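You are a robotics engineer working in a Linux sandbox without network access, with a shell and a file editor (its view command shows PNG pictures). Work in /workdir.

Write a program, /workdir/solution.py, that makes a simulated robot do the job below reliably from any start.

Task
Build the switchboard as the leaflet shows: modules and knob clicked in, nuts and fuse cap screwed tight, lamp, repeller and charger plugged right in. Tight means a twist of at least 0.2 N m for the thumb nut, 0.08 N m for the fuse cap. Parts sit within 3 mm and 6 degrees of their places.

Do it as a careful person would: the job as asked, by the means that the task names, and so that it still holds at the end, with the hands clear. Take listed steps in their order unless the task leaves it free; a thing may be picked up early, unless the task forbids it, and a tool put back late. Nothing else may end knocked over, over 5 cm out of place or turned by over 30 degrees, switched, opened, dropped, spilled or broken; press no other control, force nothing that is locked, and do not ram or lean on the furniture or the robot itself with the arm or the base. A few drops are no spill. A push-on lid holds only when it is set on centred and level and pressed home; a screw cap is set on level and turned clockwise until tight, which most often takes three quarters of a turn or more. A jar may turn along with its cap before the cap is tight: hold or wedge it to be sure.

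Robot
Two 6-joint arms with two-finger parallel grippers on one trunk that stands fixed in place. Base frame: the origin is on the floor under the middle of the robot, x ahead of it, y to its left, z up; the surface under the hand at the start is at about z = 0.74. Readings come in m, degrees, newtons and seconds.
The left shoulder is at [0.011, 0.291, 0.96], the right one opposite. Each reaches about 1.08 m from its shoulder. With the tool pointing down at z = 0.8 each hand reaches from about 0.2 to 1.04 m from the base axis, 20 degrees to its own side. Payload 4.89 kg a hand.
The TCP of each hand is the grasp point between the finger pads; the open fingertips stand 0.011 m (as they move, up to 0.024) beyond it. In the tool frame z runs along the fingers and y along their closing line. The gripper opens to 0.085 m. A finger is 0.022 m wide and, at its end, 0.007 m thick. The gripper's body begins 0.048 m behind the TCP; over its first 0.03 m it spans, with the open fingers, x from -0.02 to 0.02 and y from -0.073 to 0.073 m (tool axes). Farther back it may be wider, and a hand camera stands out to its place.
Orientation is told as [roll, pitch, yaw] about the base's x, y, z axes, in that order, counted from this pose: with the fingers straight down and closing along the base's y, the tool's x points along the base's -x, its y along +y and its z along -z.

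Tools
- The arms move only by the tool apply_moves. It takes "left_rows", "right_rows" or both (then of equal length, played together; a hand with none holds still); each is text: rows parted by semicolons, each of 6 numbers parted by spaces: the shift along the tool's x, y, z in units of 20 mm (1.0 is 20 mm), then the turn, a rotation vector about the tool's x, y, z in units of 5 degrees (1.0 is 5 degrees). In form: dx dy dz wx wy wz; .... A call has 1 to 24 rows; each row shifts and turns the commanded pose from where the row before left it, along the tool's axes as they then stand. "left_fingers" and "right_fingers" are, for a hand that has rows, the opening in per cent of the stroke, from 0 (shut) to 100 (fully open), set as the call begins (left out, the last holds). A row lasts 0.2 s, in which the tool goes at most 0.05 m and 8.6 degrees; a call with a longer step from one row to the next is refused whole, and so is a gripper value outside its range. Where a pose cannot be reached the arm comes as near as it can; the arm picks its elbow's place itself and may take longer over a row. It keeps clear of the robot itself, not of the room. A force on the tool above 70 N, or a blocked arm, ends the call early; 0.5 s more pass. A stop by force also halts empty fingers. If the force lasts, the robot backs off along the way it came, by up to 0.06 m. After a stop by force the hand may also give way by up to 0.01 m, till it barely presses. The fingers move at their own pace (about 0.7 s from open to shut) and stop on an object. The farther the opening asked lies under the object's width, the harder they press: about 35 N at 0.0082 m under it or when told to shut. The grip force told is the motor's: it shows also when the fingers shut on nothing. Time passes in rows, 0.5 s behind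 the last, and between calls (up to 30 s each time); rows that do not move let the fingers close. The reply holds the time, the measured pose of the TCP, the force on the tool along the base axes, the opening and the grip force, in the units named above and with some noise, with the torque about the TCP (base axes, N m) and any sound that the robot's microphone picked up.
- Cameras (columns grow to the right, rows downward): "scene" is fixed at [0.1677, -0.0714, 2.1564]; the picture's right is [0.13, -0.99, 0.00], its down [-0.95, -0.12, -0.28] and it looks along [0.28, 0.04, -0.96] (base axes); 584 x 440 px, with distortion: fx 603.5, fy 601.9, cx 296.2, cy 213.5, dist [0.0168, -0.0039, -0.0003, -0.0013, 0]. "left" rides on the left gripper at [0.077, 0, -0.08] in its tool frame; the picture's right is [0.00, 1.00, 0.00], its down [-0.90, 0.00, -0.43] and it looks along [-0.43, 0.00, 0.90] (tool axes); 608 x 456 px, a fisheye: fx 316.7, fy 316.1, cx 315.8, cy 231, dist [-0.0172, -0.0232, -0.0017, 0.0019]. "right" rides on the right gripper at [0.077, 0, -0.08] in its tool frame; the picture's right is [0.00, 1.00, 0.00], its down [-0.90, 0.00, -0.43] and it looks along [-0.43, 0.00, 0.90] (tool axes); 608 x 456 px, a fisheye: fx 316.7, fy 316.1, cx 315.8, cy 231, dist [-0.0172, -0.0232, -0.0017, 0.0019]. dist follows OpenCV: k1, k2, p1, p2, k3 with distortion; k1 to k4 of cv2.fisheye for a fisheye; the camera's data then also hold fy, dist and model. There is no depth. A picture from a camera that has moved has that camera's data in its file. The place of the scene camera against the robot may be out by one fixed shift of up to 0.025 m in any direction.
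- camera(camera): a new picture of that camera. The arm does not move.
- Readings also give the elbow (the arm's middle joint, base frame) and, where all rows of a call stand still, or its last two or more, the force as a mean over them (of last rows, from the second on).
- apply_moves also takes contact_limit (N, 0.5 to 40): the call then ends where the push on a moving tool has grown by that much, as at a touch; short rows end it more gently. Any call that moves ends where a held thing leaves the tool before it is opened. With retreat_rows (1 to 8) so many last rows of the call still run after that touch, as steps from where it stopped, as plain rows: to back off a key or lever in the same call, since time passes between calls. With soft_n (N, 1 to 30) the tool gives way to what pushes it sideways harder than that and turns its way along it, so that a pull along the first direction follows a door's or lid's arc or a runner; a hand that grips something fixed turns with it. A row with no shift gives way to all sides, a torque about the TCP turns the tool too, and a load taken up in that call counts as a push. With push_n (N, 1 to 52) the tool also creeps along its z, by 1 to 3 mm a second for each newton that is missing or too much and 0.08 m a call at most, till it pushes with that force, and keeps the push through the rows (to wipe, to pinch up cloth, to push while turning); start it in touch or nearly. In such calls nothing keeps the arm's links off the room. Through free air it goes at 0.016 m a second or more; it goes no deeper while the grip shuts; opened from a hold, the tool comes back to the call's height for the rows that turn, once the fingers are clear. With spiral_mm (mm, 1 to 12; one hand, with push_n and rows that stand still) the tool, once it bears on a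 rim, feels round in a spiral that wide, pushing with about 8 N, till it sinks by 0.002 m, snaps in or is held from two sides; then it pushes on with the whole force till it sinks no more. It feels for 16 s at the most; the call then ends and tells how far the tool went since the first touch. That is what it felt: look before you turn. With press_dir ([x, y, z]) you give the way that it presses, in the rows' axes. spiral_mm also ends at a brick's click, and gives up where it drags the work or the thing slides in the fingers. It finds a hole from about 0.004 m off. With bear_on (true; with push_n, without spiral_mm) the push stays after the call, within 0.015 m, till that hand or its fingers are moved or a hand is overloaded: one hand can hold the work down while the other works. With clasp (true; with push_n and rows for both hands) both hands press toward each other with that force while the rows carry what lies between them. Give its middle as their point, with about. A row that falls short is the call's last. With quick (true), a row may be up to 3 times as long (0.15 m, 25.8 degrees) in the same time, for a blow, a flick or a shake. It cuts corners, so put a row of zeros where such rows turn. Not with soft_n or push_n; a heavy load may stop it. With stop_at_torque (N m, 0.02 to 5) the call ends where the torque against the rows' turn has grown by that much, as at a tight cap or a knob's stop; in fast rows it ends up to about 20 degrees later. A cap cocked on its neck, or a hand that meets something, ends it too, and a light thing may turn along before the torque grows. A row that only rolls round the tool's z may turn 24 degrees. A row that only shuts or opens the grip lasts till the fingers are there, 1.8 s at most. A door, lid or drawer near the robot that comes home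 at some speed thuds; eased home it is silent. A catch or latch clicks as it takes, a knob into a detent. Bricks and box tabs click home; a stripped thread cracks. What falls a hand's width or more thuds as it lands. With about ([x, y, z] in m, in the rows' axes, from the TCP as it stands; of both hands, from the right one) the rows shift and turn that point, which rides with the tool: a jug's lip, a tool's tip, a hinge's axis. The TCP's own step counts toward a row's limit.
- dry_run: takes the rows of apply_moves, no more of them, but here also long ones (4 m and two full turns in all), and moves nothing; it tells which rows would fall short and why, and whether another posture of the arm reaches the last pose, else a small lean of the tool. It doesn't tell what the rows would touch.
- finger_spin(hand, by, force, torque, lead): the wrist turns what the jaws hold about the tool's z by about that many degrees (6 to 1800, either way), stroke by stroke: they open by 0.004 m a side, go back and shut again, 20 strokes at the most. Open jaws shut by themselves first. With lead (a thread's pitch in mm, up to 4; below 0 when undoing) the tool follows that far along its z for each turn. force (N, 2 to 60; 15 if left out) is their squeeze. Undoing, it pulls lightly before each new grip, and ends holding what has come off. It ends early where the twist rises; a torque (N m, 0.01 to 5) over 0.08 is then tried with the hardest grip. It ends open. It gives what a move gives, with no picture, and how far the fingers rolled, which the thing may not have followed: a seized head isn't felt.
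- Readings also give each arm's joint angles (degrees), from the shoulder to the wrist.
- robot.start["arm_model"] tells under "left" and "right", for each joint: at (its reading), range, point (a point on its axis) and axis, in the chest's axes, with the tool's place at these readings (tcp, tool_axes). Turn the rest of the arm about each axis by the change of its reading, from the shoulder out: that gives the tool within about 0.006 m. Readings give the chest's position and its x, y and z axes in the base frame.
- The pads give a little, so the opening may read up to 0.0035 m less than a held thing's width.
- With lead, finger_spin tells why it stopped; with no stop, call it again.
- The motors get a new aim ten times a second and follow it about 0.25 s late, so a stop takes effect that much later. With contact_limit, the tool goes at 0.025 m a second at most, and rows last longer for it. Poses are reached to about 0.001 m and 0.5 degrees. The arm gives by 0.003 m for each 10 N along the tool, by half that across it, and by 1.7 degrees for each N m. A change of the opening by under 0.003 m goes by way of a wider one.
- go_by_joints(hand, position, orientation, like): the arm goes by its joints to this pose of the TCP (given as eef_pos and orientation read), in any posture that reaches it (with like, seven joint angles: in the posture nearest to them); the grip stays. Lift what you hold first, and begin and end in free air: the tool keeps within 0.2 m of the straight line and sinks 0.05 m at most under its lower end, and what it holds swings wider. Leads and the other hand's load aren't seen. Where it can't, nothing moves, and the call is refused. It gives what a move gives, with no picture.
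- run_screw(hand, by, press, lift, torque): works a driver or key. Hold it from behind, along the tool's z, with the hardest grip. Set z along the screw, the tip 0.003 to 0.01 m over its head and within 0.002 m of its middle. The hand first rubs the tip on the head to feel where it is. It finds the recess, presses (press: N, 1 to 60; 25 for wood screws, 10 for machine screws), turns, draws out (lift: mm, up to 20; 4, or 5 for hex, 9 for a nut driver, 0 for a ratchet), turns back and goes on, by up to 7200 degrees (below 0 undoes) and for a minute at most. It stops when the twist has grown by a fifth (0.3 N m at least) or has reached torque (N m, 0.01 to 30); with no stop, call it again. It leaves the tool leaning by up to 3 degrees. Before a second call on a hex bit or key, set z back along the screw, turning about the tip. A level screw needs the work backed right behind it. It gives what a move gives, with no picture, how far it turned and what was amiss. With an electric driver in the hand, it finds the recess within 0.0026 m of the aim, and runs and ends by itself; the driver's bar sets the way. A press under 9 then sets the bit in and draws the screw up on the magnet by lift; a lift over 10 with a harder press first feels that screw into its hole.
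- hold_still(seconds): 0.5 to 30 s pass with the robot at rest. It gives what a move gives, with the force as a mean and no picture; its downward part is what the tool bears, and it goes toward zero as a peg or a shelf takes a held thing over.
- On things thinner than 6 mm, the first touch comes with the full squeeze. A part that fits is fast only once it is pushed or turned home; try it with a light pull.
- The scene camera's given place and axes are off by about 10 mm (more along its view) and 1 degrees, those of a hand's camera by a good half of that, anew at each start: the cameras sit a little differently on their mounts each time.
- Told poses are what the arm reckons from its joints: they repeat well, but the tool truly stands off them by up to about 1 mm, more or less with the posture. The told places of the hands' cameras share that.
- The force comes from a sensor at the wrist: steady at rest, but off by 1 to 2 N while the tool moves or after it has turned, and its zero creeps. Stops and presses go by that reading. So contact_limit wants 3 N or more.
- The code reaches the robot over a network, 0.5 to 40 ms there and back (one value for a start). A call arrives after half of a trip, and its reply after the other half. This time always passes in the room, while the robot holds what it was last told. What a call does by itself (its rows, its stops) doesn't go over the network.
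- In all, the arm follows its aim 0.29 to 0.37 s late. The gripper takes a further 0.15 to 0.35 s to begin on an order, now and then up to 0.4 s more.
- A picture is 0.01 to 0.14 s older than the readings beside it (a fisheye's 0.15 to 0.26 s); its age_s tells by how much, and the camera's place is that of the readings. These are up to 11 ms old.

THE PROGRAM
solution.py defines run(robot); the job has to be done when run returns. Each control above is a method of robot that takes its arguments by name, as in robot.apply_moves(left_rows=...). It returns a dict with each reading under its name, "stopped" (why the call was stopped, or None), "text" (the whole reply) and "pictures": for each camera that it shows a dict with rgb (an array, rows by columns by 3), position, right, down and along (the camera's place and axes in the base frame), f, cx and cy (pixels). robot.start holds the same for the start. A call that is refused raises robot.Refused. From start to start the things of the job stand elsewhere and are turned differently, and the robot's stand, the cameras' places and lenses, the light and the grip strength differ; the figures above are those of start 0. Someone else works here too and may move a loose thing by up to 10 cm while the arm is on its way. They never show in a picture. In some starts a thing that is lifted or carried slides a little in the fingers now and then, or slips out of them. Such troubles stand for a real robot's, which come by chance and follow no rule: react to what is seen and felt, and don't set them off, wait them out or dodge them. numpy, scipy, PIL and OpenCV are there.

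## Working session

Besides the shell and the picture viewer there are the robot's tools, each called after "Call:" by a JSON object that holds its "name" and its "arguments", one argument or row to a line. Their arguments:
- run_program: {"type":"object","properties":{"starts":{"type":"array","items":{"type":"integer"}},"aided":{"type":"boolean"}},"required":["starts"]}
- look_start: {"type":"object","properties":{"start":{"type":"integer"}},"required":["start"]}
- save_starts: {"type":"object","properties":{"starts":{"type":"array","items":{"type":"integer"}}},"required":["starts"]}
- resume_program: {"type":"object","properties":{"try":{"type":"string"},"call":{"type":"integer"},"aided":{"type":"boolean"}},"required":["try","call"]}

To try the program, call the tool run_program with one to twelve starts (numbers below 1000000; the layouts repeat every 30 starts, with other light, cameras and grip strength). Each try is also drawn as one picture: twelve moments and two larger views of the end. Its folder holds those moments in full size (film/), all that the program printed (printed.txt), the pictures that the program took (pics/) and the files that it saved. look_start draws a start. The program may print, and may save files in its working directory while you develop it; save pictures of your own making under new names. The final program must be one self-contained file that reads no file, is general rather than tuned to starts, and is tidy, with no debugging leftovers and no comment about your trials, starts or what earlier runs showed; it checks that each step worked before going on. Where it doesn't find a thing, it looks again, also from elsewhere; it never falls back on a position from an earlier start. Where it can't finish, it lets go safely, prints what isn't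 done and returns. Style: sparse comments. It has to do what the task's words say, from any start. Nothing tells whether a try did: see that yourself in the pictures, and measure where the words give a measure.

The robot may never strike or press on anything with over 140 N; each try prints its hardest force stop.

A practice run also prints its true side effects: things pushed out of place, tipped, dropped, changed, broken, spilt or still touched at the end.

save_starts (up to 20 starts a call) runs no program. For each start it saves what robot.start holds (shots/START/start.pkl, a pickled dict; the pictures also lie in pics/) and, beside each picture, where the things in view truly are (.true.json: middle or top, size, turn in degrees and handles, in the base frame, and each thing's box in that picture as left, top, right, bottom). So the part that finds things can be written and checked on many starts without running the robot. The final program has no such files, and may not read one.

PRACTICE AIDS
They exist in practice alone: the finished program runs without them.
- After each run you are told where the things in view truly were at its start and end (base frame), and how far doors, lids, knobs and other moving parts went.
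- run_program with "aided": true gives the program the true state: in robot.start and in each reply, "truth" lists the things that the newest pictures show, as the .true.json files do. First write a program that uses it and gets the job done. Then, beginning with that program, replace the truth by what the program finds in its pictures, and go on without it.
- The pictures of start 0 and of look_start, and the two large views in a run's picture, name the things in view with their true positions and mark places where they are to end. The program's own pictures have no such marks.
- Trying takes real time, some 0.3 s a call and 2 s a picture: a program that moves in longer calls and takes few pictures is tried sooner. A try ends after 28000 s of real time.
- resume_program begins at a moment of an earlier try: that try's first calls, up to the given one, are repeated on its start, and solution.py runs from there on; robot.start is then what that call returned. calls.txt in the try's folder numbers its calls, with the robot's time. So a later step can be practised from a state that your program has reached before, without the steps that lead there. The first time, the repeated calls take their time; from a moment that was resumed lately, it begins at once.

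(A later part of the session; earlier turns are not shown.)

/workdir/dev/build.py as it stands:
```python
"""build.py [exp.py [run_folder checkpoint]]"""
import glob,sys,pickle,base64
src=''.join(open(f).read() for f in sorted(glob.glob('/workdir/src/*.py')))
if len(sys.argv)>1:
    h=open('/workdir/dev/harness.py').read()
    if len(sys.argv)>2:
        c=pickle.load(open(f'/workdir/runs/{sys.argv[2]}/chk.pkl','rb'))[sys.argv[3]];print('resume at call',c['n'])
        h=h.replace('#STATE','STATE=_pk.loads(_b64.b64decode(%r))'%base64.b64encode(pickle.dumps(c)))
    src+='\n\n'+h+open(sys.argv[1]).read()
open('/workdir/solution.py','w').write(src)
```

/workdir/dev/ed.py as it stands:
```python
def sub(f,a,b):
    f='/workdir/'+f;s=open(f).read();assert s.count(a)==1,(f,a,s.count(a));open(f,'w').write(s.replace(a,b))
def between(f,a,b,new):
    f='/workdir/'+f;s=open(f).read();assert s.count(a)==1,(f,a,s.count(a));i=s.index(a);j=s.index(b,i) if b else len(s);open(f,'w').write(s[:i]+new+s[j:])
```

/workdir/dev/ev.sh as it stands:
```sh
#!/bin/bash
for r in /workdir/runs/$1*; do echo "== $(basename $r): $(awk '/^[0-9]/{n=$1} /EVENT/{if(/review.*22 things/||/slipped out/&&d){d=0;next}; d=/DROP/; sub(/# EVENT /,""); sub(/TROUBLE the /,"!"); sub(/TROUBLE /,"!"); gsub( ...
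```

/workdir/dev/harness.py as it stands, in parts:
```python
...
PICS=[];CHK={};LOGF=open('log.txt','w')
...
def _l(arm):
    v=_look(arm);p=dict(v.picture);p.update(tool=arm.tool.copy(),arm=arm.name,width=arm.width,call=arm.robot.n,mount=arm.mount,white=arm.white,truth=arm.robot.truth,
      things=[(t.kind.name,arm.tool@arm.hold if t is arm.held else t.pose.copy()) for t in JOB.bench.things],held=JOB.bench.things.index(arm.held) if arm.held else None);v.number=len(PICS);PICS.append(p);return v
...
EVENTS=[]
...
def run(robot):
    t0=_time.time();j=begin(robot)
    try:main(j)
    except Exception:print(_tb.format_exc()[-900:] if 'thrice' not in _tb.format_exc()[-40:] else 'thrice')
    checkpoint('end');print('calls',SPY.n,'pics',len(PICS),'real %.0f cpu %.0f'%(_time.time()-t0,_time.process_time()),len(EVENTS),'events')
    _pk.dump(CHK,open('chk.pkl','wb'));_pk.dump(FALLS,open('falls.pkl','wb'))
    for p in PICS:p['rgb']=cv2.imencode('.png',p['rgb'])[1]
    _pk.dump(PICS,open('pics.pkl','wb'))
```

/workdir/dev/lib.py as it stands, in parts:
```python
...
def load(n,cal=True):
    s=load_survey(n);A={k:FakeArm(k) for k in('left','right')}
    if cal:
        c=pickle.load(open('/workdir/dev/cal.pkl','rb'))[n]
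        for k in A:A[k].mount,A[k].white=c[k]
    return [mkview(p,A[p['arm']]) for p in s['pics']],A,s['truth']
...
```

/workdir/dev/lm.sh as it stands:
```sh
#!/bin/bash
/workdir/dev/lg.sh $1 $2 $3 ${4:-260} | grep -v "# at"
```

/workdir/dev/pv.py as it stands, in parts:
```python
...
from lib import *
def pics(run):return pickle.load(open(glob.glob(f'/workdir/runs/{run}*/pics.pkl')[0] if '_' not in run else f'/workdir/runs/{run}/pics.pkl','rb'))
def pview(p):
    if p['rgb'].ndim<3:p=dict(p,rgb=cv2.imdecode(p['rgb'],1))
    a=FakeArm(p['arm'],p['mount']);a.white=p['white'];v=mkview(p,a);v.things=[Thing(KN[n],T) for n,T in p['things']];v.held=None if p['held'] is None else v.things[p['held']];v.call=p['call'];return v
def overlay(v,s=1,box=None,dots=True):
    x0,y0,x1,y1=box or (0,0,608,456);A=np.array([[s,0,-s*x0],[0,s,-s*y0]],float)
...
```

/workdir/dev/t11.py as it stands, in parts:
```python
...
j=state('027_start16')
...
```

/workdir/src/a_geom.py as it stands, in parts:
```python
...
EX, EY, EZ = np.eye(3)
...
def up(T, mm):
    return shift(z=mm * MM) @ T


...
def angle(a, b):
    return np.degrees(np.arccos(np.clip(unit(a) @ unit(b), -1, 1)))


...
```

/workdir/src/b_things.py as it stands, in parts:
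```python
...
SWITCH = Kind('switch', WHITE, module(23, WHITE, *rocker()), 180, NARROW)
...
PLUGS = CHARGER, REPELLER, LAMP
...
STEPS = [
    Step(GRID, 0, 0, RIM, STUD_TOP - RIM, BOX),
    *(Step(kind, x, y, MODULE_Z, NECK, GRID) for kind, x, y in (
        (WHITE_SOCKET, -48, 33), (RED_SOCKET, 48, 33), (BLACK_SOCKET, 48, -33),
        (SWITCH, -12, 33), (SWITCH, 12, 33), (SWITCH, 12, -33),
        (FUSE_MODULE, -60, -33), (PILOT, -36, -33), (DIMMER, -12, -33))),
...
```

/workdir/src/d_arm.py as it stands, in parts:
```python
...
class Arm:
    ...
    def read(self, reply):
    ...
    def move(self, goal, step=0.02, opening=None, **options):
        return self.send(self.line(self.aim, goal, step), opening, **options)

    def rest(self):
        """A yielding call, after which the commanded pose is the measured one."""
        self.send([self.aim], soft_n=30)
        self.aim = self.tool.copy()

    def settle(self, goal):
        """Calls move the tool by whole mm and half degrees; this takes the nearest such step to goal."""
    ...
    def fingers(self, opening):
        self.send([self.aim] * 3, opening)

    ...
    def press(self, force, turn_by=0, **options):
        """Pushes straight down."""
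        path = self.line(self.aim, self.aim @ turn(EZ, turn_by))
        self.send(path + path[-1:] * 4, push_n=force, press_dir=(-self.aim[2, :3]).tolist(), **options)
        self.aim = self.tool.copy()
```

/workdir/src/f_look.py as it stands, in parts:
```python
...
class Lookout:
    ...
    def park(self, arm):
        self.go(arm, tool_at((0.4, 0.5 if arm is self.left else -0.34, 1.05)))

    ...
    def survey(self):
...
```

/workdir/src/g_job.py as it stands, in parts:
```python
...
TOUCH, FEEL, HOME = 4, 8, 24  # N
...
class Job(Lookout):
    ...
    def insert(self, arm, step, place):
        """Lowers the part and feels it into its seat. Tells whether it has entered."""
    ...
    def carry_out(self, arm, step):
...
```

```bash
cd /workdir && dmesg 2>/dev/null | grep -i -E "oom|killed" | tail -4; cat dev/lg.sh; grep -n "heard" runs/030_start11/log.txt | tail -8 | cut -c1-260; python dev/pv.py 030_start11 4 236z 238z 239z 240z 245z 246zn 247zn 248zn
```

```text
#!/bin/bash
# lg.sh run from to  : log between two call numbers, compact
awk -v a=$2 -v b=$3 '/^[0-9]/{n=$1} n>=a&&n<=b' /workdir/runs/$1*/log.txt | sed -E "s/'//g; s/(left|right)_//g; s/, /,/g; s/stopped in row ([0-9]+) \((left|right) hand\): the force on the tool changed by as much[^\"]*/TOUCH\1/; s/; the commanded pose is now the measured one/;RESET/; s/press_dir: \[[^]]*\],//; s/camera \{[^}]*\}//; s/ +/ /g; s/the (left|right) tool went since the first touch/went/" | cut -c1-${4:-260}
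733:441 t900 r  {'push_n': 8, 'press_dir': [-0.0, 0.0, 1.0], 'spiral_mm': 4, 'right_rows': 5} p[747.2 -33.9 823.2] o[-0.1, 0.2, 11.8] F[0.2, 0.3, -1.3] M[-0.14, -0.04, -0.01] w46.0 g37.8 ['the right tool went since the first touch: [0.0008, -0.0007, -0.0066]',
770:464 t953 l  {'left_fingers': 18.76, 'left_rows': 3} p[765.6 203.2 896.4] o[-0.2, -0.3, 53.8] F[0.6, -1.3, -1.5] M[0.19, 0.1, 0.0] w16.0 g0.1 ['heard: thud']
1008:616 t1451 r  {'right_rows': 22} p[ 573.4 -120.   891.9] o[0.2, -0.1, 41.0] F[-1.7, -0.8, 0.5] M[0.07, -0.14, 0.0] w0.0 g30.9 ['heard: thud', 'stopped in row 10 (right hand): the held thing left the tool; the commanded pose is now the measured one']
1169:708 t1823 r  {'contact_limit': 4, 'right_rows': 8} p[742.6 -34.5 838.9] o[-0.2, -10.2, 11.8] F[1.4, 0.2, 0.7] M[0.15, 0.01, 0.0] w20.9 g37.7 ['heard: snap', "stopped in row 8 (right hand): the force on the tool changed by as much as was asked; the command
1205:730 t1870 r  {'right_fingers': 36.11, 'right_rows': 3} p[ 658.4 -207.6  895.7] o[-0.1, -0.1, -27.3] F[0.4, 0.1, -0.6] M[-0.03, 0.04, -0.02] w30.4 g0.1 ['heard: thud']
1360:827 t2188 r  {'right_fingers': 53.93, 'right_rows': 3} p[ 718.3 -147.3  899.1] o[28.7, 9.5, -40.8] F[0.4, 0.4, 0.4] M[-0.01, 0.04, 0.11] w45.6 g0.0 ['heard: thud']
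1631:996 t2587 r  {'push_n': 24, 'press_dir': [0.57, 0.01, 0.82], 'right_rows': 5} p[777.2  39.7 850.9] o[-0.4, -35.1, 12.3] F[-2.2, -2.1, 22.4] M[0.02, 0.13, -0.16] w39.9 g37.6 ['heard: snap']
1750:1073 t2778 r  {'push_n': 24, 'press_dir': [0.65, -0.0, 0.76], 'right_rows': 5} p[700.7   9.1 837.6] o[-0.1, -41.4, 101.6] F[-2.7, -3.5, 20.9] M[0.39, 0.22, 0.01] w39.9 g37.6 ['heard: snap']
```

View /workdir/view/a.png

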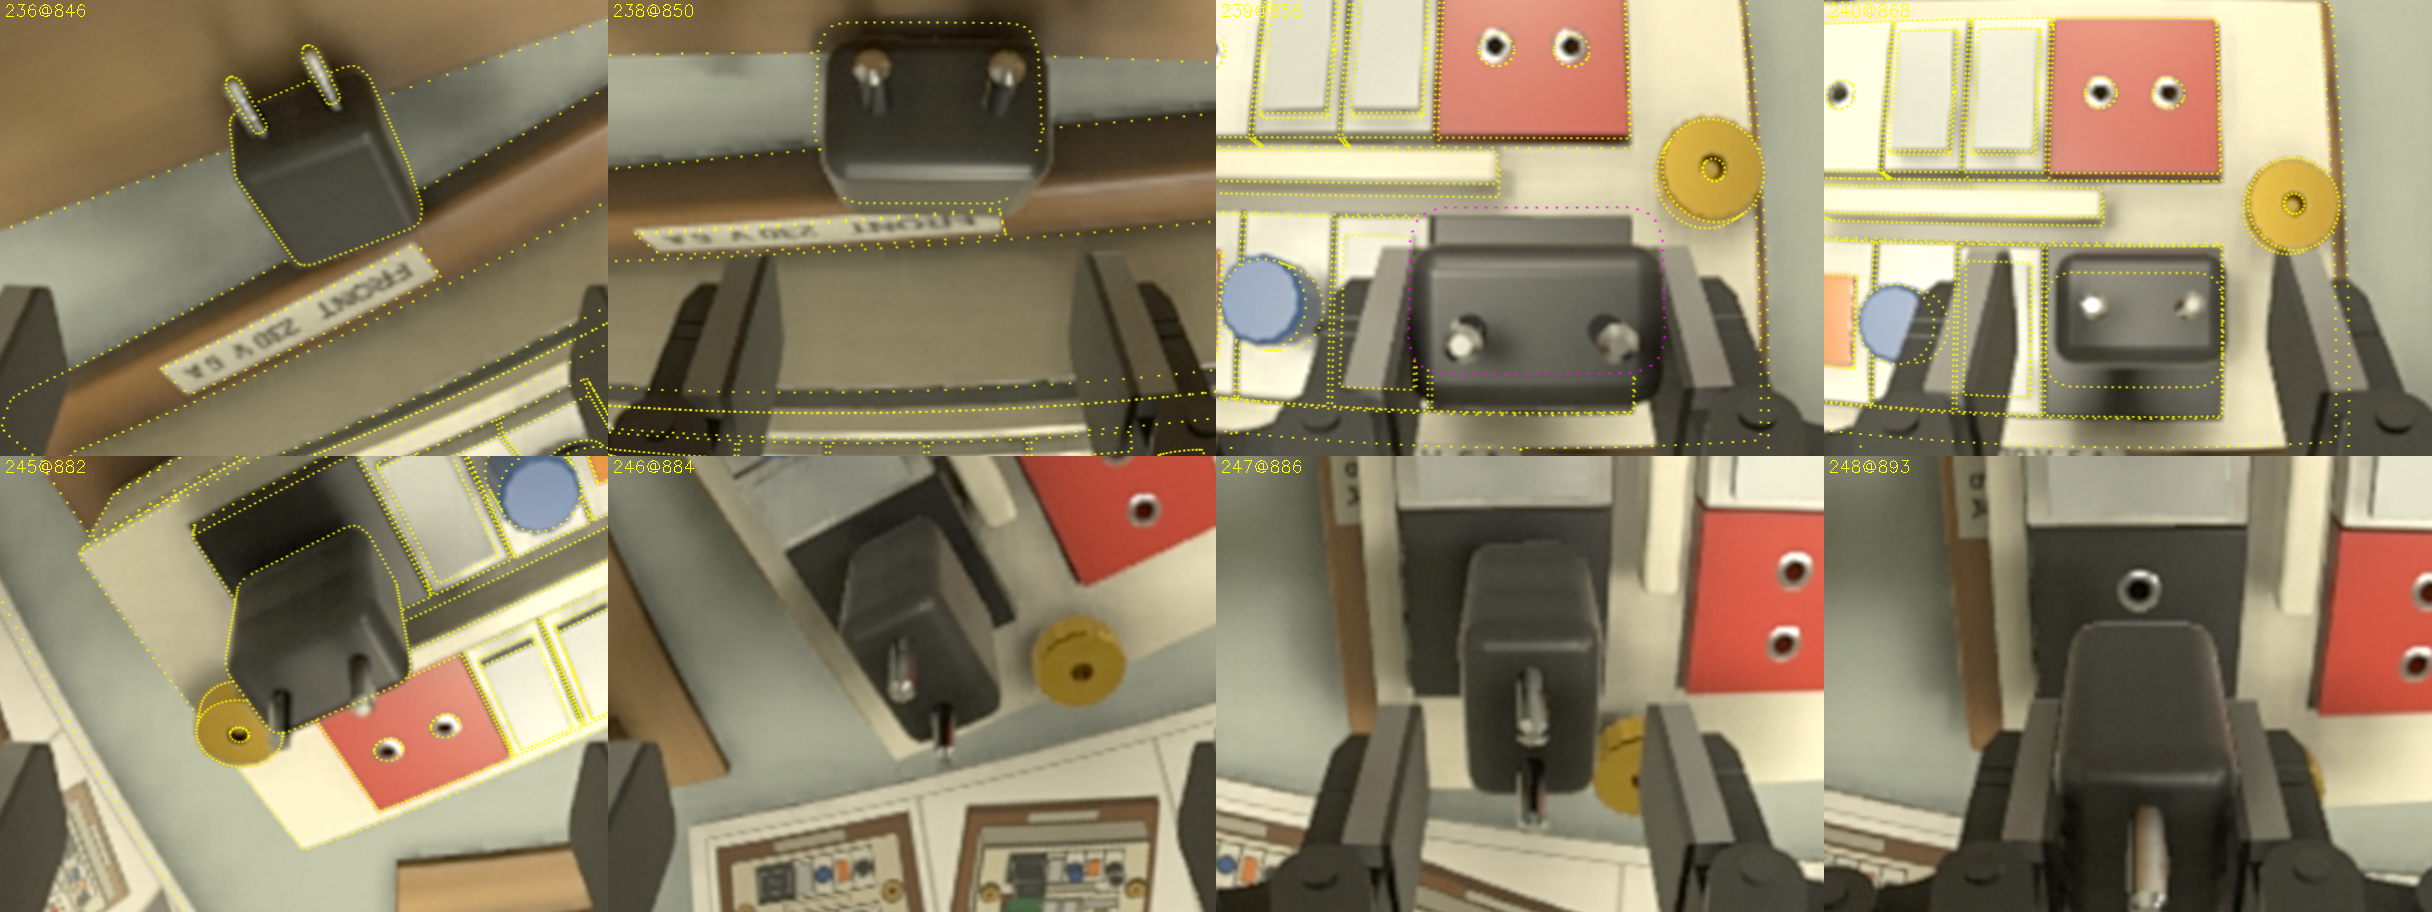

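```bash
cd /workdir && grep -l "not heard" runs/*/printed.txt; dev/lm.sh 029_start61 522 552 230 | grep -E "push_n|contact_limit: 4|insert|EVENT|sits|study" | cut -c1-230; echo;  dev/lm.sh 030_start5 316 352 230 | grep -E "push_n|contact_limit: 4|insert|EVENT|sits|study|heard"; echo; dev/lm.sh 029_start54 545 590 230 | grep -E "push_n|contact_limit: 4|insert|EVENT|sits|study|heard"; grep -h -o "heard: [^']*" runs/0{28,29,30}*/log.txt | sort | uniq -c
```

```text
runs/030_start11/printed.txt
runs/030_start59/printed.txt
526 t1299 r {contact_limit: 4,rows: 8} p[624.3 -66.4 838.2] o[-0.2,0.7,34.2] F[0.4,0.2,1.0] M[0.03,0.05,0.01] w20.3 g44.2 ["TOUCH8"]
# insert True 0.7 0.5 0.0 -0.0 -0.2 0.3
527 t1301 r {push_n: 24,rows: 5} p[624.2 -66.6 837.9] o[0.1,0.3,34.3] F[-2.7,-2.4,23.9] M[0.18,0.12,0.04] w20.3 g43.6 
528 t1303 r {push_n: 32,rows: 5} p[624.3 -66.6 837.8] o[0.1,0.3,34.3] F[-4.9,-3.8,32.7] M[0.2,0.2,0.06] w20.3 g44.3 
# refine sits knob [123] -0.1 -0.1 1.5 -0.5 0.7 -0.1 s0.75 l0.66
# EVENT TROUBLE the knob is not fast
# refine study knob [124,125] -0.1 -0.4 1.8 -0.7 0.5 -1.4 s0.77 l0.66
# study knob 623.4 -67.3 813.2 -0.0 0.0 -0.0
546 t1331 r {push_n: 24,rows: 5} p[622.7 -67.6 840.3] o[-0.4,-0.2,45.1] F[-6.2,-2.8,23.9] M[-0.1,0.13,0.01] w20.6 g43.8 [heard: snap]
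# refine sits knob [127] 0.1 -0.2 0.6 -1.0 -0.3 -0.1 s0.71 l0.65

319 t617 r {contact_limit: 4,rows: 11} p[584.4 -18. 833.9] o[-0.3,19.4,80.3] F[-0.1,0.7,-1.6] M[-0.08,0.01,-0.01] w46.0 g36.9 ["TOUCH8"]
320 t626 r {push_n: 8,spiral_mm: 4,rows: 5} p[584.8 -15.5 822.8] o[-0.1,20.3,81.1] F[0.3,0.4,0.7] M[-0.18,0.05,0.0] w46.0 g37.9 [went: [0.0003,0.0021,-0.0055],stopped in row 5 (right hand): it sank and bears again,or is held from 
# insert True 1.6 -0.5 -0.3 0.0 0.7 0.8
321 t628 r {push_n: 24,rows: 5} p[584.9 -15.5 822.7] o[-0.1,20.4,81.1] F[-5.4,-4.7,23.3] M[-0.19,0.2,0.03] w46.0 g37.8 
322 t629 r {push_n: 32,rows: 5} p[584.9 -15.5 822.6] o[-0.1,20.4,81.1] F[-6.4,-6.2,30.8] M[-0.2,0.32,-0.03] w46.0 g37.5 
# refine sits switch [98] -0.6 0.2 0.8 0.8 1.8 1.1 s0.75 l0.78
# EVENT TROUBLE the switch is not fast
# EVENT on box [99,100] 12.0 -32.2 37.9 -0.5 1.1 -179.4 s77 l87
# refine study switch [101,102] 0.5 -0.2 -0.5 0.1 0.2 -0.1 s0.80 l0.70
# study switch 585.1 -22.0 777.2 -0.0 0.0 80.8
344 t672 r {push_n: 24,rows: 5} p[585.8 -18.5 823.1] o[0.5,10.2,81.1] F[-6.2,-4.9,24.9] M[-0.03,0.32,-0.03] w46.0 g37.2 [heard: snap]
# refine sits switch [104] -0.7 0.5 -0.7 1.8 2.0 1.7 s0.70 l0.80
# refine study switch [100,101] 1.2 -0.5 0.3 -0.6 0.2 0.3 s0.73 l0.79
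# study switch 428.8 -305.8 739.7 -0.0 0.0 150.3
342 t657 r {contact_limit: 4,rows: 11} p[627.4 56.3 835.2] o[0.2,0.3,-4.9] F[-0.3,0.2,-3.1] M[0.07,-0.04,0.02] w45.9 g36.6 ["TOUCH8"]
343 t669 r {push_n: 8,spiral_mm: 4,rows: 5} p[626.4 58.9 823.9] o[-0.6,-0.5,-4.8] F[-0.3,0.4,0.1] M[0.11,-0.1,0.01] w45.9 g36.3 [went: [-0.001,0.0023,-0.0059],heard: snap,stopped in row 5 (right hand): it sank and bears again,or i
# insert True clicked 0.2 -2.0 0.6 0.6 1.0 0.3
344 t670 r {push_n: 24,rows: 5} p[626.7 58.6 822.7] o[-0.5,-0.4,-4.8] F[-5.7,-5.0,24.0] M[0.1,0.24,0.03] w45.9 g36.6 
# refine sits switch [104] 0.2 0.6 0.1 2.3 -0.6 -1.0 s0.86 l0.50
321 t633 r {contact_limit: 4,rows: 11} p[ 593. -108.6 834.9] o[-0.2,0.1,11.8] F[0.2,-0.1,-2.4] M[-0.02,0.08,0.02] w46.0 g42.3 ["TOUCH8"]
322 t641 r {push_n: 8,spiral_mm: 4,rows: 5} p[ 593.4 -108.5 824.2] o[-0.4,0.0,11.8] F[-0.7,0.2,0.0] M[-0.04,-0.13,-0.01] w46.0 g42.1 [went: [0.0004,0.0,-0.0053],stopped in row 5 (right hand): it sank and bears again,or is held fro
# insert True 0.6 -0.3 1.6 -0.4 -0.2 -0.2
323 t643 r {push_n: 24,rows: 5} p[ 593.6 -108.4 822. ] o[-0.2,0.2,11.8] F[-6.5,-2.9,23.6] M[0.01,0.12,0.02] w46.0 g42.7 [heard: snap]
# refine sits switch [94] 0.1 -0.1 0.6 -0.1 -0.0 0.2 s0.75 l0.66
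# refine study fuse module [97,98] 0.2 -0.4 -1.1 0.9 -5.2 15.0 s0.54 l0.83
# study fuse module 604.1 -346.6 746.6 0.0 0.0 107.7
348 t684 r {contact_limit: 4,rows: 11} p[ 522.5 -123.5 843.3] o[0.2,0.8,12.4] F[0.9,0.3,0.2] M[-0.02,0.0,0.0] w46.0 g43.0 ["TOUCH5"]
349 t688 r {push_n: 8,spiral_mm: 4,rows: 5} p[ 522.6 -123.4 828.6] o[0.1,1.1,12.4] F[0.5,-0.1,1.1] M[0.0,0.03,-0.02] w46.0 g42.9 [went: [-0.0001,0.0001,-0.0144],stopped in row 5 (right hand): it sank and bears again,or is held fro
# insert True 0.1 -0.7 5.0 -0.0 -0.5 0.3
350 t689 r {push_n: 24,rows: 5} p[ 522.7 -123.4 822.2] o[0.0,0.9,12.4] F[-5.9,-3.0,23.0] M[-0.02,0.13,-0.02] w46.0 g43.2 [heard: snap]
# refine study switch [89,90] -1.4 0.1 -1.9 -0.3 3.0 -0.2 s0.60 l0.40
# EVENT gone switch
# EVENT review 431.7 -256.2 750.4 -> 21 things
# refine study switch [93,94] 0.6 -1.3 0.7 -0.2 0.7 0.6 s0.67 l0.54
# study switch 578.0 -39.8 750.4 -1.4 -90.0 6.3
# EVENT detour switch
# EVENT on box [96,97] -22.5 24.9 36.3 1.8 8.9 -88.2 s42 l72
# refine study switch [98,99] 0.4 -0.5 -0.4 -3.6 -0.7 -1.5 s0.32 l0.85
# EVENT gone switch
# EVENT review 385.5 -13.2 793.6 -> 21 things
# EVENT DROP switch at 7.7 -15.3 88.9
# EVENT TROUBLE the switch slipped out
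# EVENT on box [91,92] 8.0 -15.4 58.0 0.1 -0.1 -166.1 s75 l88
# EVENT review 668.0 -32.0 911.5 -> 22 things
# EVENT review 653.8 -248.2 747.7 -> 22 things
# refine study switch [97,98] 0.3 -0.6 0.0 -0.4 0.0 0.3 s0.74 l0.85
# study switch 668.0 -31.5 798.9 -0.0 -0.0 -165.4
350 t704 r {contact_limit: 4,rows: 11} p[671.8 17.5 829.6] o[0.0,0.2,0.3] F[0.2,0.5,-1.4] M[-0.05,0.0,0.02] w46.0 g33.6 ["TOUCH10"]
351 t710 r {push_n: 8,spiral_mm: 4,rows: 5} p[672.2 17.3 824.2] o[0.2,0.1,0.3] F[0.0,-1.3,0.5] M[-0.03,0.0,-0.01] w46.0 g33.3 [went: [0.0004,-0.0001,-0.0052],heard: snap,stopped in row 5 (right hand): it sank and bears again,or is
# insert True clicked -0.1 -0.6 1.4 -0.1 -0.2 0.1
352 t712 r {push_n: 24,rows: 5} p[672.4 18.1 822.9] o[0.1,0.0,0.4] F[-5.9,-3.5,23.5] M[-0.24,0.13,0.01] w46.0 g33.3 

# refine study charger [126,127] -1.1 0.0 -0.1 0.7 0.1 0.4 s0.70 l0.86
# study charger 759.4 -396.0 758.6 90.0 -0.0 -108.3
560 t1494 r {contact_limit: 4,rows: 9} p[620.7 0.9 863.8] o[0.0,45.5,-3.7] F[0.3,0.3,1.1] M[-0.05,0.05,0.04] w38.0 g44.2 ["TOUCH4"]
561 t1500 r {push_n: 8,spiral_mm: 4,rows: 5} p[624.8 1.1 853.6] o[0.9,45.6,-2.8] F[0.6,0.7,1.4] M[-0.01,-0.06,0.05] w38.0 g43.7 [went: [0.004,0.0,-0.0101],stopped in row 5 (right hand): it sank and bears again,or is held from two 
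# insert True -0.7 4.3 6.4 0.1 0.6 0.5
562 t1502 r {push_n: 24,rows: 5} p[625.2 0.9 851.7] o[1.1,46.1,-2.8] F[-2.8,-0.3,22.0] M[-0.04,0.28,0.01] w38.0 g44.1 
563 t1504 r {push_n: 32,rows: 5} p[625. 1.1 848.8] o[1.1,46.1,-2.8] F[-4.3,-0.5,25.8] M[0.0,0.32,-0.01] w38.0 g43.9 
564 t1506 r {fingers: 51.58,rows: 3} p[625.2 1. 849.7] o[1.1,46.0,-2.8] F[0.5,0.2,-1.1] M[0.0,0.17,0.01] w43.7 g0.1 [heard: pop]
# refine sits charger [130] 0.0 -0.1 4.2 0.0 -0.2 -0.2 s0.62 l0.77
# EVENT does not sit charger
# refine sits charger [131,132] -0.0 0.1 0.9 0.7 0.1 0.4 s0.66 l0.85
# EVENT TROUBLE the charger is not fast
# refine study charger [133,134] 0.2 -0.6 1.1 0.4 -0.5 0.8 s0.67 l0.85
# study charger 607.4 2.3 812.0 -0.0 -0.0 -93.1
586 t1543 r {push_n: 24,rows: 5} p[607.5 3.1 846.4] o[-0.3,0.0,-3.5] F[-5.3,-3.4,22.5] M[-0.18,0.22,-0.02] w38.0 g43.3 [heard: snap,snap]
# refine sits charger [136] 0.2 0.2 -1.2 0.8 -0.8 -0.6 s0.60 l0.88
      7 heard: pop
    317 heard: snap
      1 heard: snap, snap
     21 heard: thud
```

```bash
cd /workdir && cat runs/030_start59/printed.txt; dev/lm.sh 030_start59 204 240 230 | grep -E "push_n|contact_limit: 4|insert|EVENT|sits|study|heard"; grep -B3 -A2 "heard: pop" runs/0{28,29,30}*/log.txt | grep -v "  at " | sed -E "s/'//g; s/(left|right)_//g; s/, /,/g; s/press_dir: \[[^]]*\],//; s/runs.//; s/.log.txt//" | cut -c1-220
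```

```text
The switch is pressed home, but was not heard to click.
# EVENT DROP black socket at 47.6 -32.9 90.1
# EVENT TROUBLE the black socket slipped out
# EVENT on box [63,64] 48.7 -33.4 37.8 -0.9 -0.3 -0.5 s67 l86
# EVENT review 707.9 -49.5 911.8 -> 22 things
# EVENT review 739.1 -369.4 747.7 -> 22 things
# refine study black socket [69,70] -0.1 0.7 0.4 0.8 0.1 0.4 s0.62 l0.86
# study black socket 708.3 -49.2 778.6 0.0 -0.0 0.3
234 t475 r {push_n: 24,rows: 5} p[708.2 -49.5 823.4] o[-0.1,-0.2,0.2] F[-6.4,-3.2,25.3] M[0.03,0.13,0.0] w46.0 g33.3 [heard: snap]
# refine sits black socket [72] 0.1 0.2 0.4 0.8 -0.1 0.2 s0.57 l0.89
028_start32-#  insert True  -0.3 -2.6 4.5 -1.5 -0.3 0.2
028_start32-483 t1327 r  {push_n: 24,rows: 5} p[592.3  -5.8 843.3] o[0.9,-51.6,-5.4] F[-0.5,-1.3,21.8] M[-0.12,-0.02,0.0] w38.0 g43.3 [heard: snap]
028_start32:484 t1329 r  {fingers: 51.58,rows: 3} p[592.5  -6.  842.8] o[0.9,-51.5,-5.4] F[0.0,-0.1,-0.2] M[0.01,-0.02,0.01] w43.6 g0.0 [heard: pop]
028_start32-485 t1330 r  {soft_n: 30,rows: 1} p[592.5  -6.  842.8] o[0.9,-50.8,-5.4] F[-0.3,0.1,-0.3] M[-0.02,-0.06,0.01] w43.6 g0.0
028_start32-486 t1332 r  {rows: 7} p[592.3  -6.2 898.2] o[0.9,-50.8,-5.4] F[0.1,-0.1,-0.6] M[-0.01,-0.05,-0.01] w43.6 g0.1
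--
028_start49-#  insert True  0.1 0.2 2.8 -0.8 -1.0 -0.2
028_start49-541 t1502 r  {push_n: 24,rows: 5} p[580.3 -17.7 838. ] o[0.6,-0.8,-60.0] F[-3.5,-2.9,23.5] M[-0.14,0.47,0.14] w42.0 g35.7 [heard: snap]
028_start49:542 t1504 r  {fingers: 56.27,rows: 3} p[580.3 -17.8 838.1] o[0.5,-0.7,-60.0] F[0.0,0.0,-0.1] M[0.0,-0.01,0.0] w47.5 g0.0 [heard: pop]
028_start49-543 t1505 r  {soft_n: 30,rows: 1} p[580.3 -17.9 838.1] o[1.0,-0.5,-60.0] F[0.0,-0.2,0.0] M[0.03,0.0,0.0] w47.5 g0.1
028_start49-544 t1507 r  {rows: 7} p[580.5 -17.7 892.7] o[1.0,-0.5,-60.0] F[-0.1,-0.1,0.0] M[0.02,-0.03,0.01] w48.0 g0.1
--
029_start53-246 t463 r  {contact_limit: 4,rows: 11} p[576.7  -3.8 835.1] o[-0.1,-4.4,-2.5] F[0.3,0.6,-2.0] M[-0.05,0.12,-0.04] w45.9 g24.6 ["stopped in row 7 (right hand): the force on the tool changed by as much as was 
029_start53:247 t476 r  {push_n: 8,spiral_mm: 4,rows: 5} p[575.9  -2.2 822.6] o[-1.2,-4.4,-2.8] F[1.1,-0.3,0.2] M[0.08,-0.02,-0.04] w45.9 g24.5 [the right tool went since the first touch: [-0.0011,0.0013,-0.0102],heard: 
029_start53-#  insert True  -1.6 0.2 0.2 -1.1 0.3 -0.3
--
029_start54-563 t1504 r  {push_n: 32,rows: 5} p[625.    1.1 848.8] o[1.1,46.1,-2.8] F[-4.3,-0.5,25.8] M[0.0,0.32,-0.01] w38.0 g43.9 
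029_start54:564 t1506 r  {fingers: 51.58,rows: 3} p[625.2   1.  849.7] o[1.1,46.0,-2.8] F[0.5,0.2,-1.1] M[0.0,0.17,0.01] w43.7 g0.1 [heard: pop]
029_start54-565 t1507 r  {soft_n: 30,rows: 1} p[625.2   1.  849.7] o[1.1,46.0,-2.8] F[0.0,0.4,0.1] M[-0.05,0.0,0.04] w43.7 g0.0 
029_start54-566 t1509 r  {rows: 7} p[625.3   1.1 905. ] o[1.1,46.0,-2.8] F[0.2,-0.1,0.2] M[0.01,-0.01,-0.02] w43.7 g0.0 
--
029_start57-236 t451 r  {contact_limit: 6,rows: 2} p[ 439.8 -246.2  785.7] o[-0.1,-0.1,-29.3] F[-0.1,0.5,0.6] M[-0.08,-0.02,0.01] w58.0 g0.0 
029_start57-237 t453 r  {fingers: 0.0,rows: 3} p[ 439.8 -246.2  785.9] o[-0.1,-0.1,-29.3] F[-0.3,0.0,0.8] M[-0.01,-0.04,0.0] w46.0 g22.3 
029_start57-238 t454 r  {rows: 4} p[ 439.8 -246.2  815.5] o[0.1,0.2,-29.3] F[0.0,0.1,-0.4] M[-0.01,0.0,-0.02] w46.0 g22.8 
029_start57:239 t459 r  {rows: 21} p[374.9  22.2 861.5] o[-0.4,0.0,89.7] F[-0.8,-1.8,9.8] M[-0.22,-0.11,0.06] w46.0 g21.9 [heard: pop]
029_start57-240 camera {camera: right} pic 64
029_start57-#  fit check_hold [64] 2.0 -1.3 0.0 -0.0 -0.0 -0.0 s0.14
--
029_start59-310 t625 r  {contact_limit: 6,rows: 2} p[ 489.5 -336.9  786.6] o[-0.1,0.0,-89.7] F[0.6,0.0,0.3] M[0.0,0.08,0.01] w58.4 g0.1 
029_start59-311 t627 r  {fingers: 0.0,rows: 3} p[ 489.4 -336.8  786.7] o[-0.1,0.0,-89.7] F[0.3,0.0,0.1] M[0.01,0.04,0.01] w46.0 g33.5 
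029_start59-312 t628 r  {rows: 4} p[ 489.1 -336.5  816.2] o[-0.1,0.0,-89.7] F[0.3,0.3,-0.6] M[-0.04,0.04,-0.02] w46.0 g33.6 
029_start59:313 t633 r  {rows: 19} p[649.9  15.7 868.1] o[-0.4,-0.7,0.3] F[1.7,-4.4,23.0] M[-0.46,0.48,-0.15] w46.0 g33.6 [heard: pop]
029_start59-314 t634 r  {rows: 5} p[648.7  18.2 864.9] o[0.5,-0.1,0.4] F[-1.7,-3.2,35.9] M[-0.46,0.52,-0.14] w46.0 g34.0 
029_start59-# EVENT TROUBLE the arm fell short
--
030_start43-267 t530 r  {contact_limit: 4,rows: 11} p[447.2 109.1 836.2] o[0.0,-3.1,-1.3] F[0.2,0.2,-2.0] M[0.02,0.06,0.0] w45.8 g24.2 ["stopped in row 8 (right hand): the force on the tool changed by as much as was aske
030_start43:268 t539 r  {push_n: 8,spiral_mm: 4,rows: 5} p[447.4 110.5 828.1] o[-0.5,-2.1,-1.2] F[-0.1,0.5,1.0] M[-0.05,-0.01,0.0] w45.8 g24.9 [the right tool went since the first touch: [0.0,0.0014,-0.0071],heard: pop,s
030_start43-#  insert True  1.5 -0.8 3.6 0.6 -1.1 0.1
```

```bash
cd /workdir
python - <<'E'
import sys
sys.path.insert(0,'/workdir/dev')
from ed import *
f='dev/harness.py'
sub(f,"p=dict(v.picture);","p={k:x for k,x in v.picture.items() if k!='rgb'};")
sub(f,"    for p in PICS:p['rgb']=cv2.imencode('.png',p['rgb'])[1]\n","")
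sub(f,"len(EVENTS),'events')","len(EVENTS),'events','MB',__import__('resource').getrusage(0).ru_maxrss//1024)")
between('dev/pv.py',"def pics(run)","def pview",'''def pics(run):
    P=pickle.load(open(f'/workdir/runs/{run}/pics.pkl','rb'))
    for p,f in zip(P,sorted(glob.glob(f'/workdir/runs/{run}/pics/*.png'),key=lambda f:int(f.split('/')[-1].split('_')[0]))[3:]):p['file']=f;p.pop('rgb',0)
    return P
''')
sub('dev/pv.py',"    if p['rgb'].ndim<3:p=dict(p,rgb=cv2.imdecode(p['rgb'],1))","    p=dict(p,rgb=cv2.imread(p['file'])[...,::-1].copy())")
E
cat > dev/e6.py <<'E'
def main(j):
    j.survey();j.carry_out(j.left,STEPS[0]);j.park(j.left);arm=j.right
    def heard():return ''.join(w[0] for w in re.findall('snap|click|pop',' '.join(re.findall('heard:.*',arm.reply['text'])))) or '-'
    mf=Job.make_fast
    def test(j,arm,kind,place):
        r=mf(j,arm,kind,place);t=arm.held;arm.held=None;w=arm.width;out=[]
        if kind in PLUGS or kind is SWITCH:
            T=arm.tool.copy()
            for i in range(12):
                s='abc'[i%3]+':'
                if i%3==1:arm.read(j.robot.hold_still(seconds=1));s+=heard()+'(%.1f)'%arm.reply['right_force'][2]
                if i%3==2:arm.press(4);s+=heard()+'(%.1f)'%arm.reply['right_force'][2]
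                arm.fingers(w+6);s+=heard();arm.settle(T);arm.fingers(0);s+=heard();arm.press(HOME);s+=heard();out.append(s)
            print(kind.name,'lean %.0f'%angle(T[:3,2],-EZ),' '.join(out));out=[]
            arm.rest()
            for i in range(12):
                arm.move(up(arm.aim,1));out.append('%.0f'%arm.reply['right_force'][2]+heard().strip('-'))
                if 'p' in out[-1] or (arm.tool-T)[2,3]>.003:break
            arm.aim=arm.tool.copy();arm.move(up(arm.aim,-12),.003,contact_limit=4);out.append(heard());arm.press(HOME);out.append(heard())
            print('  pull',' '.join(out))
        arm.held=t;return r
    Job.make_fast=test
    for i in (1,2,3,4,16,17,18):j.carry_out(arm,STEPS[i])
E
python dev/build.py dev/e6.py
```

```text
(no output)
```

Call:
{"name": "run_program", "arguments": {
  "starts": [32,49,54],
  "aided": true
}}

```text
start 32: the program ran to its end; ended at 958 s after 600 calls; force stops 0; side effects: none; picture: runs/031_start32/film.png
truly, at the start (base frame, m): surface box middle [0.644, 0.039, 0.777], turned -95.0 degrees; module grid middle [0.497, 0.332, 0.755], turned -178.0 degrees; cover plate middle [0.721, 0.348, 0.772], turned -89.0 degrees; cartridge fuse middle [0.474, -0.409, 0.752], turned -96.0 degrees; socket module middle [0.688, -0.17, 0.764], turned -90.0 degrees; switch module middle [0.603, -0.155, 0.766], turned -90.0 degrees; switch module middle [0.516, -0.207, 0.766], turned 138.0 degrees; socket module middle [0.697, -0.247, 0.764], turned -109.0 degrees; fuse module middle [0.603, -0.243, 0.77], turned -90.0 degrees; pilot module middle [0.603, -0.287, 0.765], turned -90.0 degrees; dimmer module middle [0.543, -0.334, 0.771], turned -180.0 degrees; switch module middle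 [0.653, -0.428, 0.758], turned -26.0 degrees; socket module middle [0.688, -0.32, 0.764], turned -90.0 degrees; thumb nut middle [0.449, -0.127, 0.747], turned -26.0 degrees; thumb nut middle [0.435, -0.182, 0.747], turned 112.0 degrees; fuse cap middle [0.354, -0.192, 0.752], turned -115.0 degrees
truly, at the end (base frame, m): surface box middle [0.646, 0.041, 0.777], turned -95.0 degrees; module grid middle [0.647, 0.041, 0.792], turned -95.0 degrees; cover plate middle [0.721, 0.348, 0.772], turned -89.0 degrees; socket module middle [0.683, 0.086, 0.794], turned -95.0 degrees; switch module middle [0.603, -0.155, 0.766], turned -90.0 degrees; switch module middle [0.681, 0.05, 0.795], turned -95.0 degrees; socket module middle [0.675, -0.01, 0.794], turned -95.0 degrees; fuse module middle [0.603, -0.243, 0.77], turned -90.0 degrees; pilot module middle [0.603, -0.287, 0.765], turned -90.0 degrees; dimmer module middle [0.543, -0.334, 0.771], turned -180.0 degrees; switch module middle [0.653, -0.428, 0.758], turned -26.0 degrees; socket module middle [0.61, -0.004, 0.794], turned -94.0 degrees; thumb nut middle [0.449, -0.127, 0.747], turned -26.0 degrees; thumb nut middle [0.435, -0.182, 0.747], turned 112.0 degrees; fuse cap middle [0.354, -0.192, 0.752], turned -115.0 degrees; dimmer knob middle [0.714, -0.373, 0.756], turned 65.0 degrees
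switch lean 0 a:--- b:-(23.7)--- c:-(4.3)--- a:--- b:-(24.2)--- c:-(3.7)--- a:--- b:-(23.3)--- c:-(4.4)--- a:--- b:-(25.0)--- c:-(3.8)---
  pull 22 20 18 17 14 12 10 8 6 4 3 0 - -
charger lean 51 a:--- b:-(22.8)--- c:-(4.2)--- a:--- b:-(23.7)--- c:-(4.6)--- a:--- b:-(23.0)--- c:-(4.5)--- a:--- b:-(25.5)--- c:-(4.3)---
  pull 24 21 20 17 15 13 11 9 6 4 3 0 - -
repeller lean 1 a:--- b:-(24.1)--- c:-(3.9)--- a:--- b:-(24.1)--- c:-(3.7)--- a:--- b:-(24.2)--- c:-(4.1)--- a:--- b:-(23.8)--- c:-(4.1)---
  pull 21 20 18 16 14 12 10 8 6 4 2 0 - -
lamp lean 0 a:--- b:-(24.7)--- c:-(3.9)--- a:--- b:-(24.5)--- c:-(3.8)--- a:--- b:-(25.1)--- c:-(3.9)--- a:--- b:-(24.4)--- c:-(3.9)---
  pull 22 21 19 17 15 13 11 10 8 6 4 3 - -
calls 600 pics 75 real 797 cpu 45 1 events MB 413

start 49: the program ran to its end; ended at 1397 s after 665 calls; force stops 0; side effects: none; picture: runs/031_start49/film.png
truly, at the start (base frame, m): surface box middle [0.607, 0.035, 0.777], turned -150.0 degrees; module grid middle [0.526, 0.36, 0.755], turned 36.0 degrees; cover plate middle [0.772, 0.346, 0.772], turned -88.0 degrees; cartridge fuse middle [0.56, -0.485, 0.752], turned -94.0 degrees; socket module middle [0.738, -0.17, 0.764], turned -90.0 degrees; switch module middle [0.653, -0.155, 0.766], turned -90.0 degrees; switch module middle [0.653, -0.199, 0.766], turned -90.0 degrees; socket module middle [0.738, -0.245, 0.764], turned -90.0 degrees; fuse module middle [0.653, -0.243, 0.77], turned -90.0 degrees; pilot module middle [0.653, -0.287, 0.765], turned -90.0 degrees; dimmer module middle [0.643, -0.344, 0.771], turned -157.0 degrees; switch module middle [0.653, -0.489, 0.758], turned -174.0 degrees; socket module middle [0.769, -0.363, 0.764], turned -106.0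 degrees; thumb nut middle [0.534, -0.147, 0.755], turned 135.0 degrees; thumb nut middle [0.537, -0.215, 0.755], turned 177.0 degrees; fuse cap middle [0.59, -0.363, 0.76], turned -147.0 degrees
truly, at the end (base frame, m): surface box middle [0.607, 0.035, 0.777], turned -150.0 degrees; module grid middle [0.608, 0.035, 0.792], turned -150.0 degrees; cover plate middle [0.772, 0.346, 0.772], turned -88.0 degrees; socket module middle [0.666, 0.031, 0.794], turned -150.0 degrees; switch module middle [0.647, -0.158, 0.766], turned -90.0 degrees; switch module middle [0.653, -0.199, 0.766], turned -90.0 degrees; socket module middle [0.731, -0.087, 0.756], turned 12.0 degrees; fuse module middle [0.653, -0.243, 0.77], turned -90.0 degrees; pilot module middle [0.653, -0.287, 0.765], turned -90.0 degrees; dimmer module middle [0.643, -0.344, 0.771], turned -157.0 degrees; switch module middle [0.653, -0.489, 0.758], turned -174.0 degrees; socket module middle [0.769, -0.363, 0.764], turned -106.0 degrees; thumb nut middle [0.534, -0.147, 0.755], turned 135.0 degrees; thumb nut middle [0.537, -0.215, 0.755], turned 177.0 degrees; fuse cap middle [0.59, -0.363, 0.76], turned -147.0 degrees; dimmer knob middle [0.716, -0.46, 0.748], turned 125.0 degrees
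Traceback (most recent call last):
  File "solution.py", line 2006, in run
    try:main(j)
        ~~~~^^^
  File "solution.py", line 2033, in main
    for i in (1,2,3,4,16,17,18):j.carry_out(arm,STEPS[i])
                                ~~~~~~~~~~~^^^^^^^^^^^^^^
  File "solution.py", line 1868, in carry_out
    raise Trouble(trouble)
<run_path>.Trouble: the red socket is not to be found

calls 665 pics 295 real 906 cpu 106 140 events MB 418

start 54: the program ran to its end; ended at 977 s after 593 calls; force stops 0; side effects: none; picture: runs/031_start54/film.png
truly, at the start (base frame, m): surface box middle [0.643, 0.049, 0.777], turned -94.0 degrees; module grid middle [0.439, 0.259, 0.75], turned 99.0 degrees; cover plate middle [0.689, 0.388, 0.772], turned -83.0 degrees; cartridge fuse middle [0.42, -0.312, 0.752], turned -135.0 degrees; socket module middle [0.673, -0.117, 0.762], turned 176.0 degrees; switch module middle [0.603, -0.155, 0.766], turned -90.0 degrees; switch module middle [0.603, -0.199, 0.766], turned -90.0 degrees; socket module middle [0.688, -0.245, 0.764], turned -90.0 degrees; fuse module middle [0.603, -0.243, 0.77], turned -90.0 degrees; pilot module middle [0.603, -0.287, 0.765], turned -90.0 degrees; dimmer module middle [0.603, -0.331, 0.771], turned -90.0 degrees; switch module middle [0.577, -0.443, 0.758], turned -62.0 degrees; socket module middle [0.688, -0.32, 0.764], turned -90.0 degrees; thumb nut middle [0.55, -0.121, 0.749], turned -80.0 degrees; thumb nut middle [0.436, -0.137, 0.747], turned -39.0 degrees; fuse cap middle [0.526, -0.296, 0.76], turned -166.0 degrees
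truly, at the end (base frame, m): surface box middle [0.644, 0.05, 0.777], turned -94.0 degrees; module grid middle [0.645, 0.051, 0.792], turned -94.0 degrees; cover plate middle [0.689, 0.388, 0.772], turned -83.0 degrees; socket module middle [0.681, 0.096, 0.794], turned 87.0 degrees; switch module middle [0.603, -0.155, 0.766], turned -90.0 degrees; switch module middle [0.603, -0.199, 0.766], turned -90.0 degrees; socket module middle [0.674, 0.001, 0.794], turned -93.0 degrees; fuse module middle [0.603, -0.243, 0.77], turned -90.0 degrees; pilot module middle [0.603, -0.287, 0.765], turned -90.0 degrees; dimmer module middle [0.603, -0.331, 0.771], turned -90.0 degrees; switch module middle [0.679, 0.06, 0.795], turned 86.0 degrees; socket module middle [0.608, 0.005, 0.794], turned -94.0 degrees; thumb nut middle [0.55, -0.121, 0.749], turned -80.0 degrees; thumb nut middle [0.436, -0.137, 0.747], turned -39.0 degrees; fuse cap middle [0.526, -0.296, 0.76], turned -166.0 degrees; dimmer knob middle [0.682, -0.419, 0.751], turned 4.0 degrees
switch lean 10 a:--- b:-(25.0)--- c:-(3.2)--- a:--- b:-(23.1)--- c:-(4.3)--- a:--- b:-(25.0)--- c:-(2.9)--- a:--- b:-(24.0)--- c:-(2.9)---
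  pull 23 20 19 17 15 13 11 9 7 6 3 2 - -
charger lean 62 a:--- b:-(22.3)--- c:-(3.5)--- a:--- b:-(24.3)--- c:-(5.0)--- a:--- b:-(24.5)--- c:-(4.2)--- a:--- b:-(24.6)--- c:-(5.4)---
  pull 20 18 16 14 11 9 7 4 3 0 0 -0 - -
repeller lean 41 a:--- b:-(23.7)--- c:-(2.6)--- a:--- b:-(23.9)--- c:-(4.6)--- a:--- b:-(24.1)--- c:-(4.3)--- a:--- b:-(23.8)--- c:-(3.8)---
  pull 22 20 17 16 13 9 7 5 3 1 -1 -3 - -
lamp lean 1 a:--- b:-(24.6)--- c:-(3.7)--- a:--- b:-(24.8)--- c:-(4.1)--- a:--- b:-(24.9)--- c:-(3.7)--- a:--- b:-(24.6)--- c:-(4.2)---
  pull 24 21 20 18 16 14 12 10 8 6 5 3 - -
calls 593 pics 75 real 798 cpu 46 1 events MB 415
```

```bash
cd /workdir && dev/ev.sh 031 500; dev/lm.sh 031_start49 88 112 200 | grep -v soft_n | cut -c1-150;
```

```text
== 031_start32: 255:detour charger; 
== 031_start49: 71:gone white socket; 114:!red socket slipped out; 121:box None; 125:rev 21; 129:rev 21; 133:rev 21; 137:rev 21; 141:rev 21; 145:rev 21; 149:rev 21; 153:rev 21; 157:rev 21; 162:rev 21; 166:rev 21; 170:rev 21; 174:rev 21; 178:rev 21; 182:rev 21; 182:!red socket is not to be found; 189:box None; 193:rev 21; 197:rev 21; 201:rev 21; 205:rev 21; 209:rev 21; 213:rev 21; 217:rev 21; 222:rev 21; 226:rev 21; 230:rev 21; 234:rev 21; 238:rev 21; 242:rev 21; 242:!red socket is not to be found; 249:box None;
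== 031_start54: 367:detour repeller; 
88 t194 r {rows: 14} p[665.1 31.3 856. ] o[0.3,0.1,-59.8] F[-3.6,-3.4,-3.6] M[0.51,-0.49,-0.01] w46.8 g36.1 
89 pic 32
# fit check_hold [32] -0.3 -0.0 0.1 0.0 -0.3 -0.2 s0.77
# fit check_hold [32] -0.1 -0.3 -0.1 -0.3 0.2 0.1 s0.78
# fit check_hold [32] -0.7 -0.0 0.4 0.1 -0.7 -0.2 s0.79
# fit sight_box [32] -0.7 -0.4 -0.5 -0.0 0.0 -0.0 s0.73
# fit take_aim [32] 0.1 -0.1 -0.0 -0.0 0.0 -0.0 s0.74
92 t199 r {contact_limit: 4,rows: 11} p[665.2 31.4 823.4] o[0.0,0.5,-60.3] F[-0.5,-0.7,0.5] M[0.0,-0.19,-0.01] w46.8 g36.4 [heard: snap,"TOUCH11"]
# insert True clicked -0.0 -0.1 0.9 -0.1 0.0 -0.3
93 t201 r {push_n: 24,rows: 5} p[665.3 31.4 823.2] o[0.2,0.5,-60.2] F[-6.4,-3.9,22.8] M[-0.11,-0.02,0.02] w46.8 g35.8 
94 t203 r {fingers: 61.9,rows: 3} p[665.2 31.4 823.2] o[0.2,0.4,-60.2] F[0.5,-0.3,-0.1] M[0.05,0.07,0.01] w52.3 g0.0 
96 t206 r {rows: 7} p[665.3 31.3 878.7] o[-0.4,0.7,-60.2] F[0.0,0.1,-0.4] M[-0.02,0.0,-0.02] w52.3 g0.1 
97 pic 33
# fit sight_box [33] 0.1 0.0 0.1 -0.0 -0.0 0.0 s0.71
# refine sits white socket [33] -0.1 0.0 0.8 0.0 0.3 -0.5 s0.86 l0.90
# STEP 2 red socket
CHK s2 97
98 t212 r {fingers: 100.0,rows: 22} p[602.4 -16.4 937.4] o[0.1,-4.3,84.8] F[7.8,7.7,7.5] M[-1.21,1.08,0.1] w85.2 g0.1 
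99 pic 34
100 t216 r {fingers: 100.0,rows: 16} p[555.4 40.3 937.4] o[0.4,-4.6,-5.3] F[2.7,3.1,2.8] M[-0.45,0.41,-0.04] w85.2 g0.0 
101 pic 35
# fit sight_box [34,35] 0.6 0.6 0.6 0.0 -0.0 -0.0 s0.72
102 t220 r {fingers: 100.0,rows: 13} p[ 732.6 -255.7 856.4] o[-0.3,-4.5,59.4] F[6.1,6.9,6.2] M[-1.05,0.89,0.03] w85.2 g0.0 
103 pic 36
104 t224 r {fingers: 100.0,rows: 16} p[ 727.9 -238.8 855.3] o[-0.1,-4.3,-30.5] F[1.1,1.8,1.4] M[-0.26,0.16,-0.03] w85.2 g0.0 
105 pic 37
# refine study red socket [36,37] 0.5 0.3 0.1 0.4 0.1 0.2 s0.81 l0.84
# study red socket 738.1 -244.6 747.9 -0.0 -0.0 90.1
# plan (cost 0.12 lean 0 w47 slack 6/3,0.0 0.0 45.6 180.0 0.0 90.0,582.2 -17.9 777.7 -0.0 0.1 30.2)
106 t227 r {fingers: 69.17,rows: 9} p[ 737.9 -245.1 828.8] o[0.0,-0.1,0.2] F[3.4,3.5,3.1] M[-0.51,0.46,0.02] w59.3 g0.1 
107 pic 38
# refine grip red socket [38] -0.3 -0.1 0.6 -0.4 0.3 -0.0 s0.88 l0.82
# refine grip red socket [36,37,38,38] -0.1 -0.1 0.3 -0.5 -0.0 0.0 s0.84 l0.84
111 t233 r {contact_limit: 6,rows: 2} p[ 737.3 -244.4 793.6] o[0.0,-0.1,0.2] F[0.1,-0.2,0.3] M[0.04,-0.01,-0.03] w59.3 g0.1 
112 t234 r {fingers: 0.0,rows: 3} p[ 737.4 -244.4 793.8] o[-0.3,0.1,-0.1] F[0.2,-0.4,-0.1] M[0.02,0.04,-0.02] w46.8 g35.6 
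```

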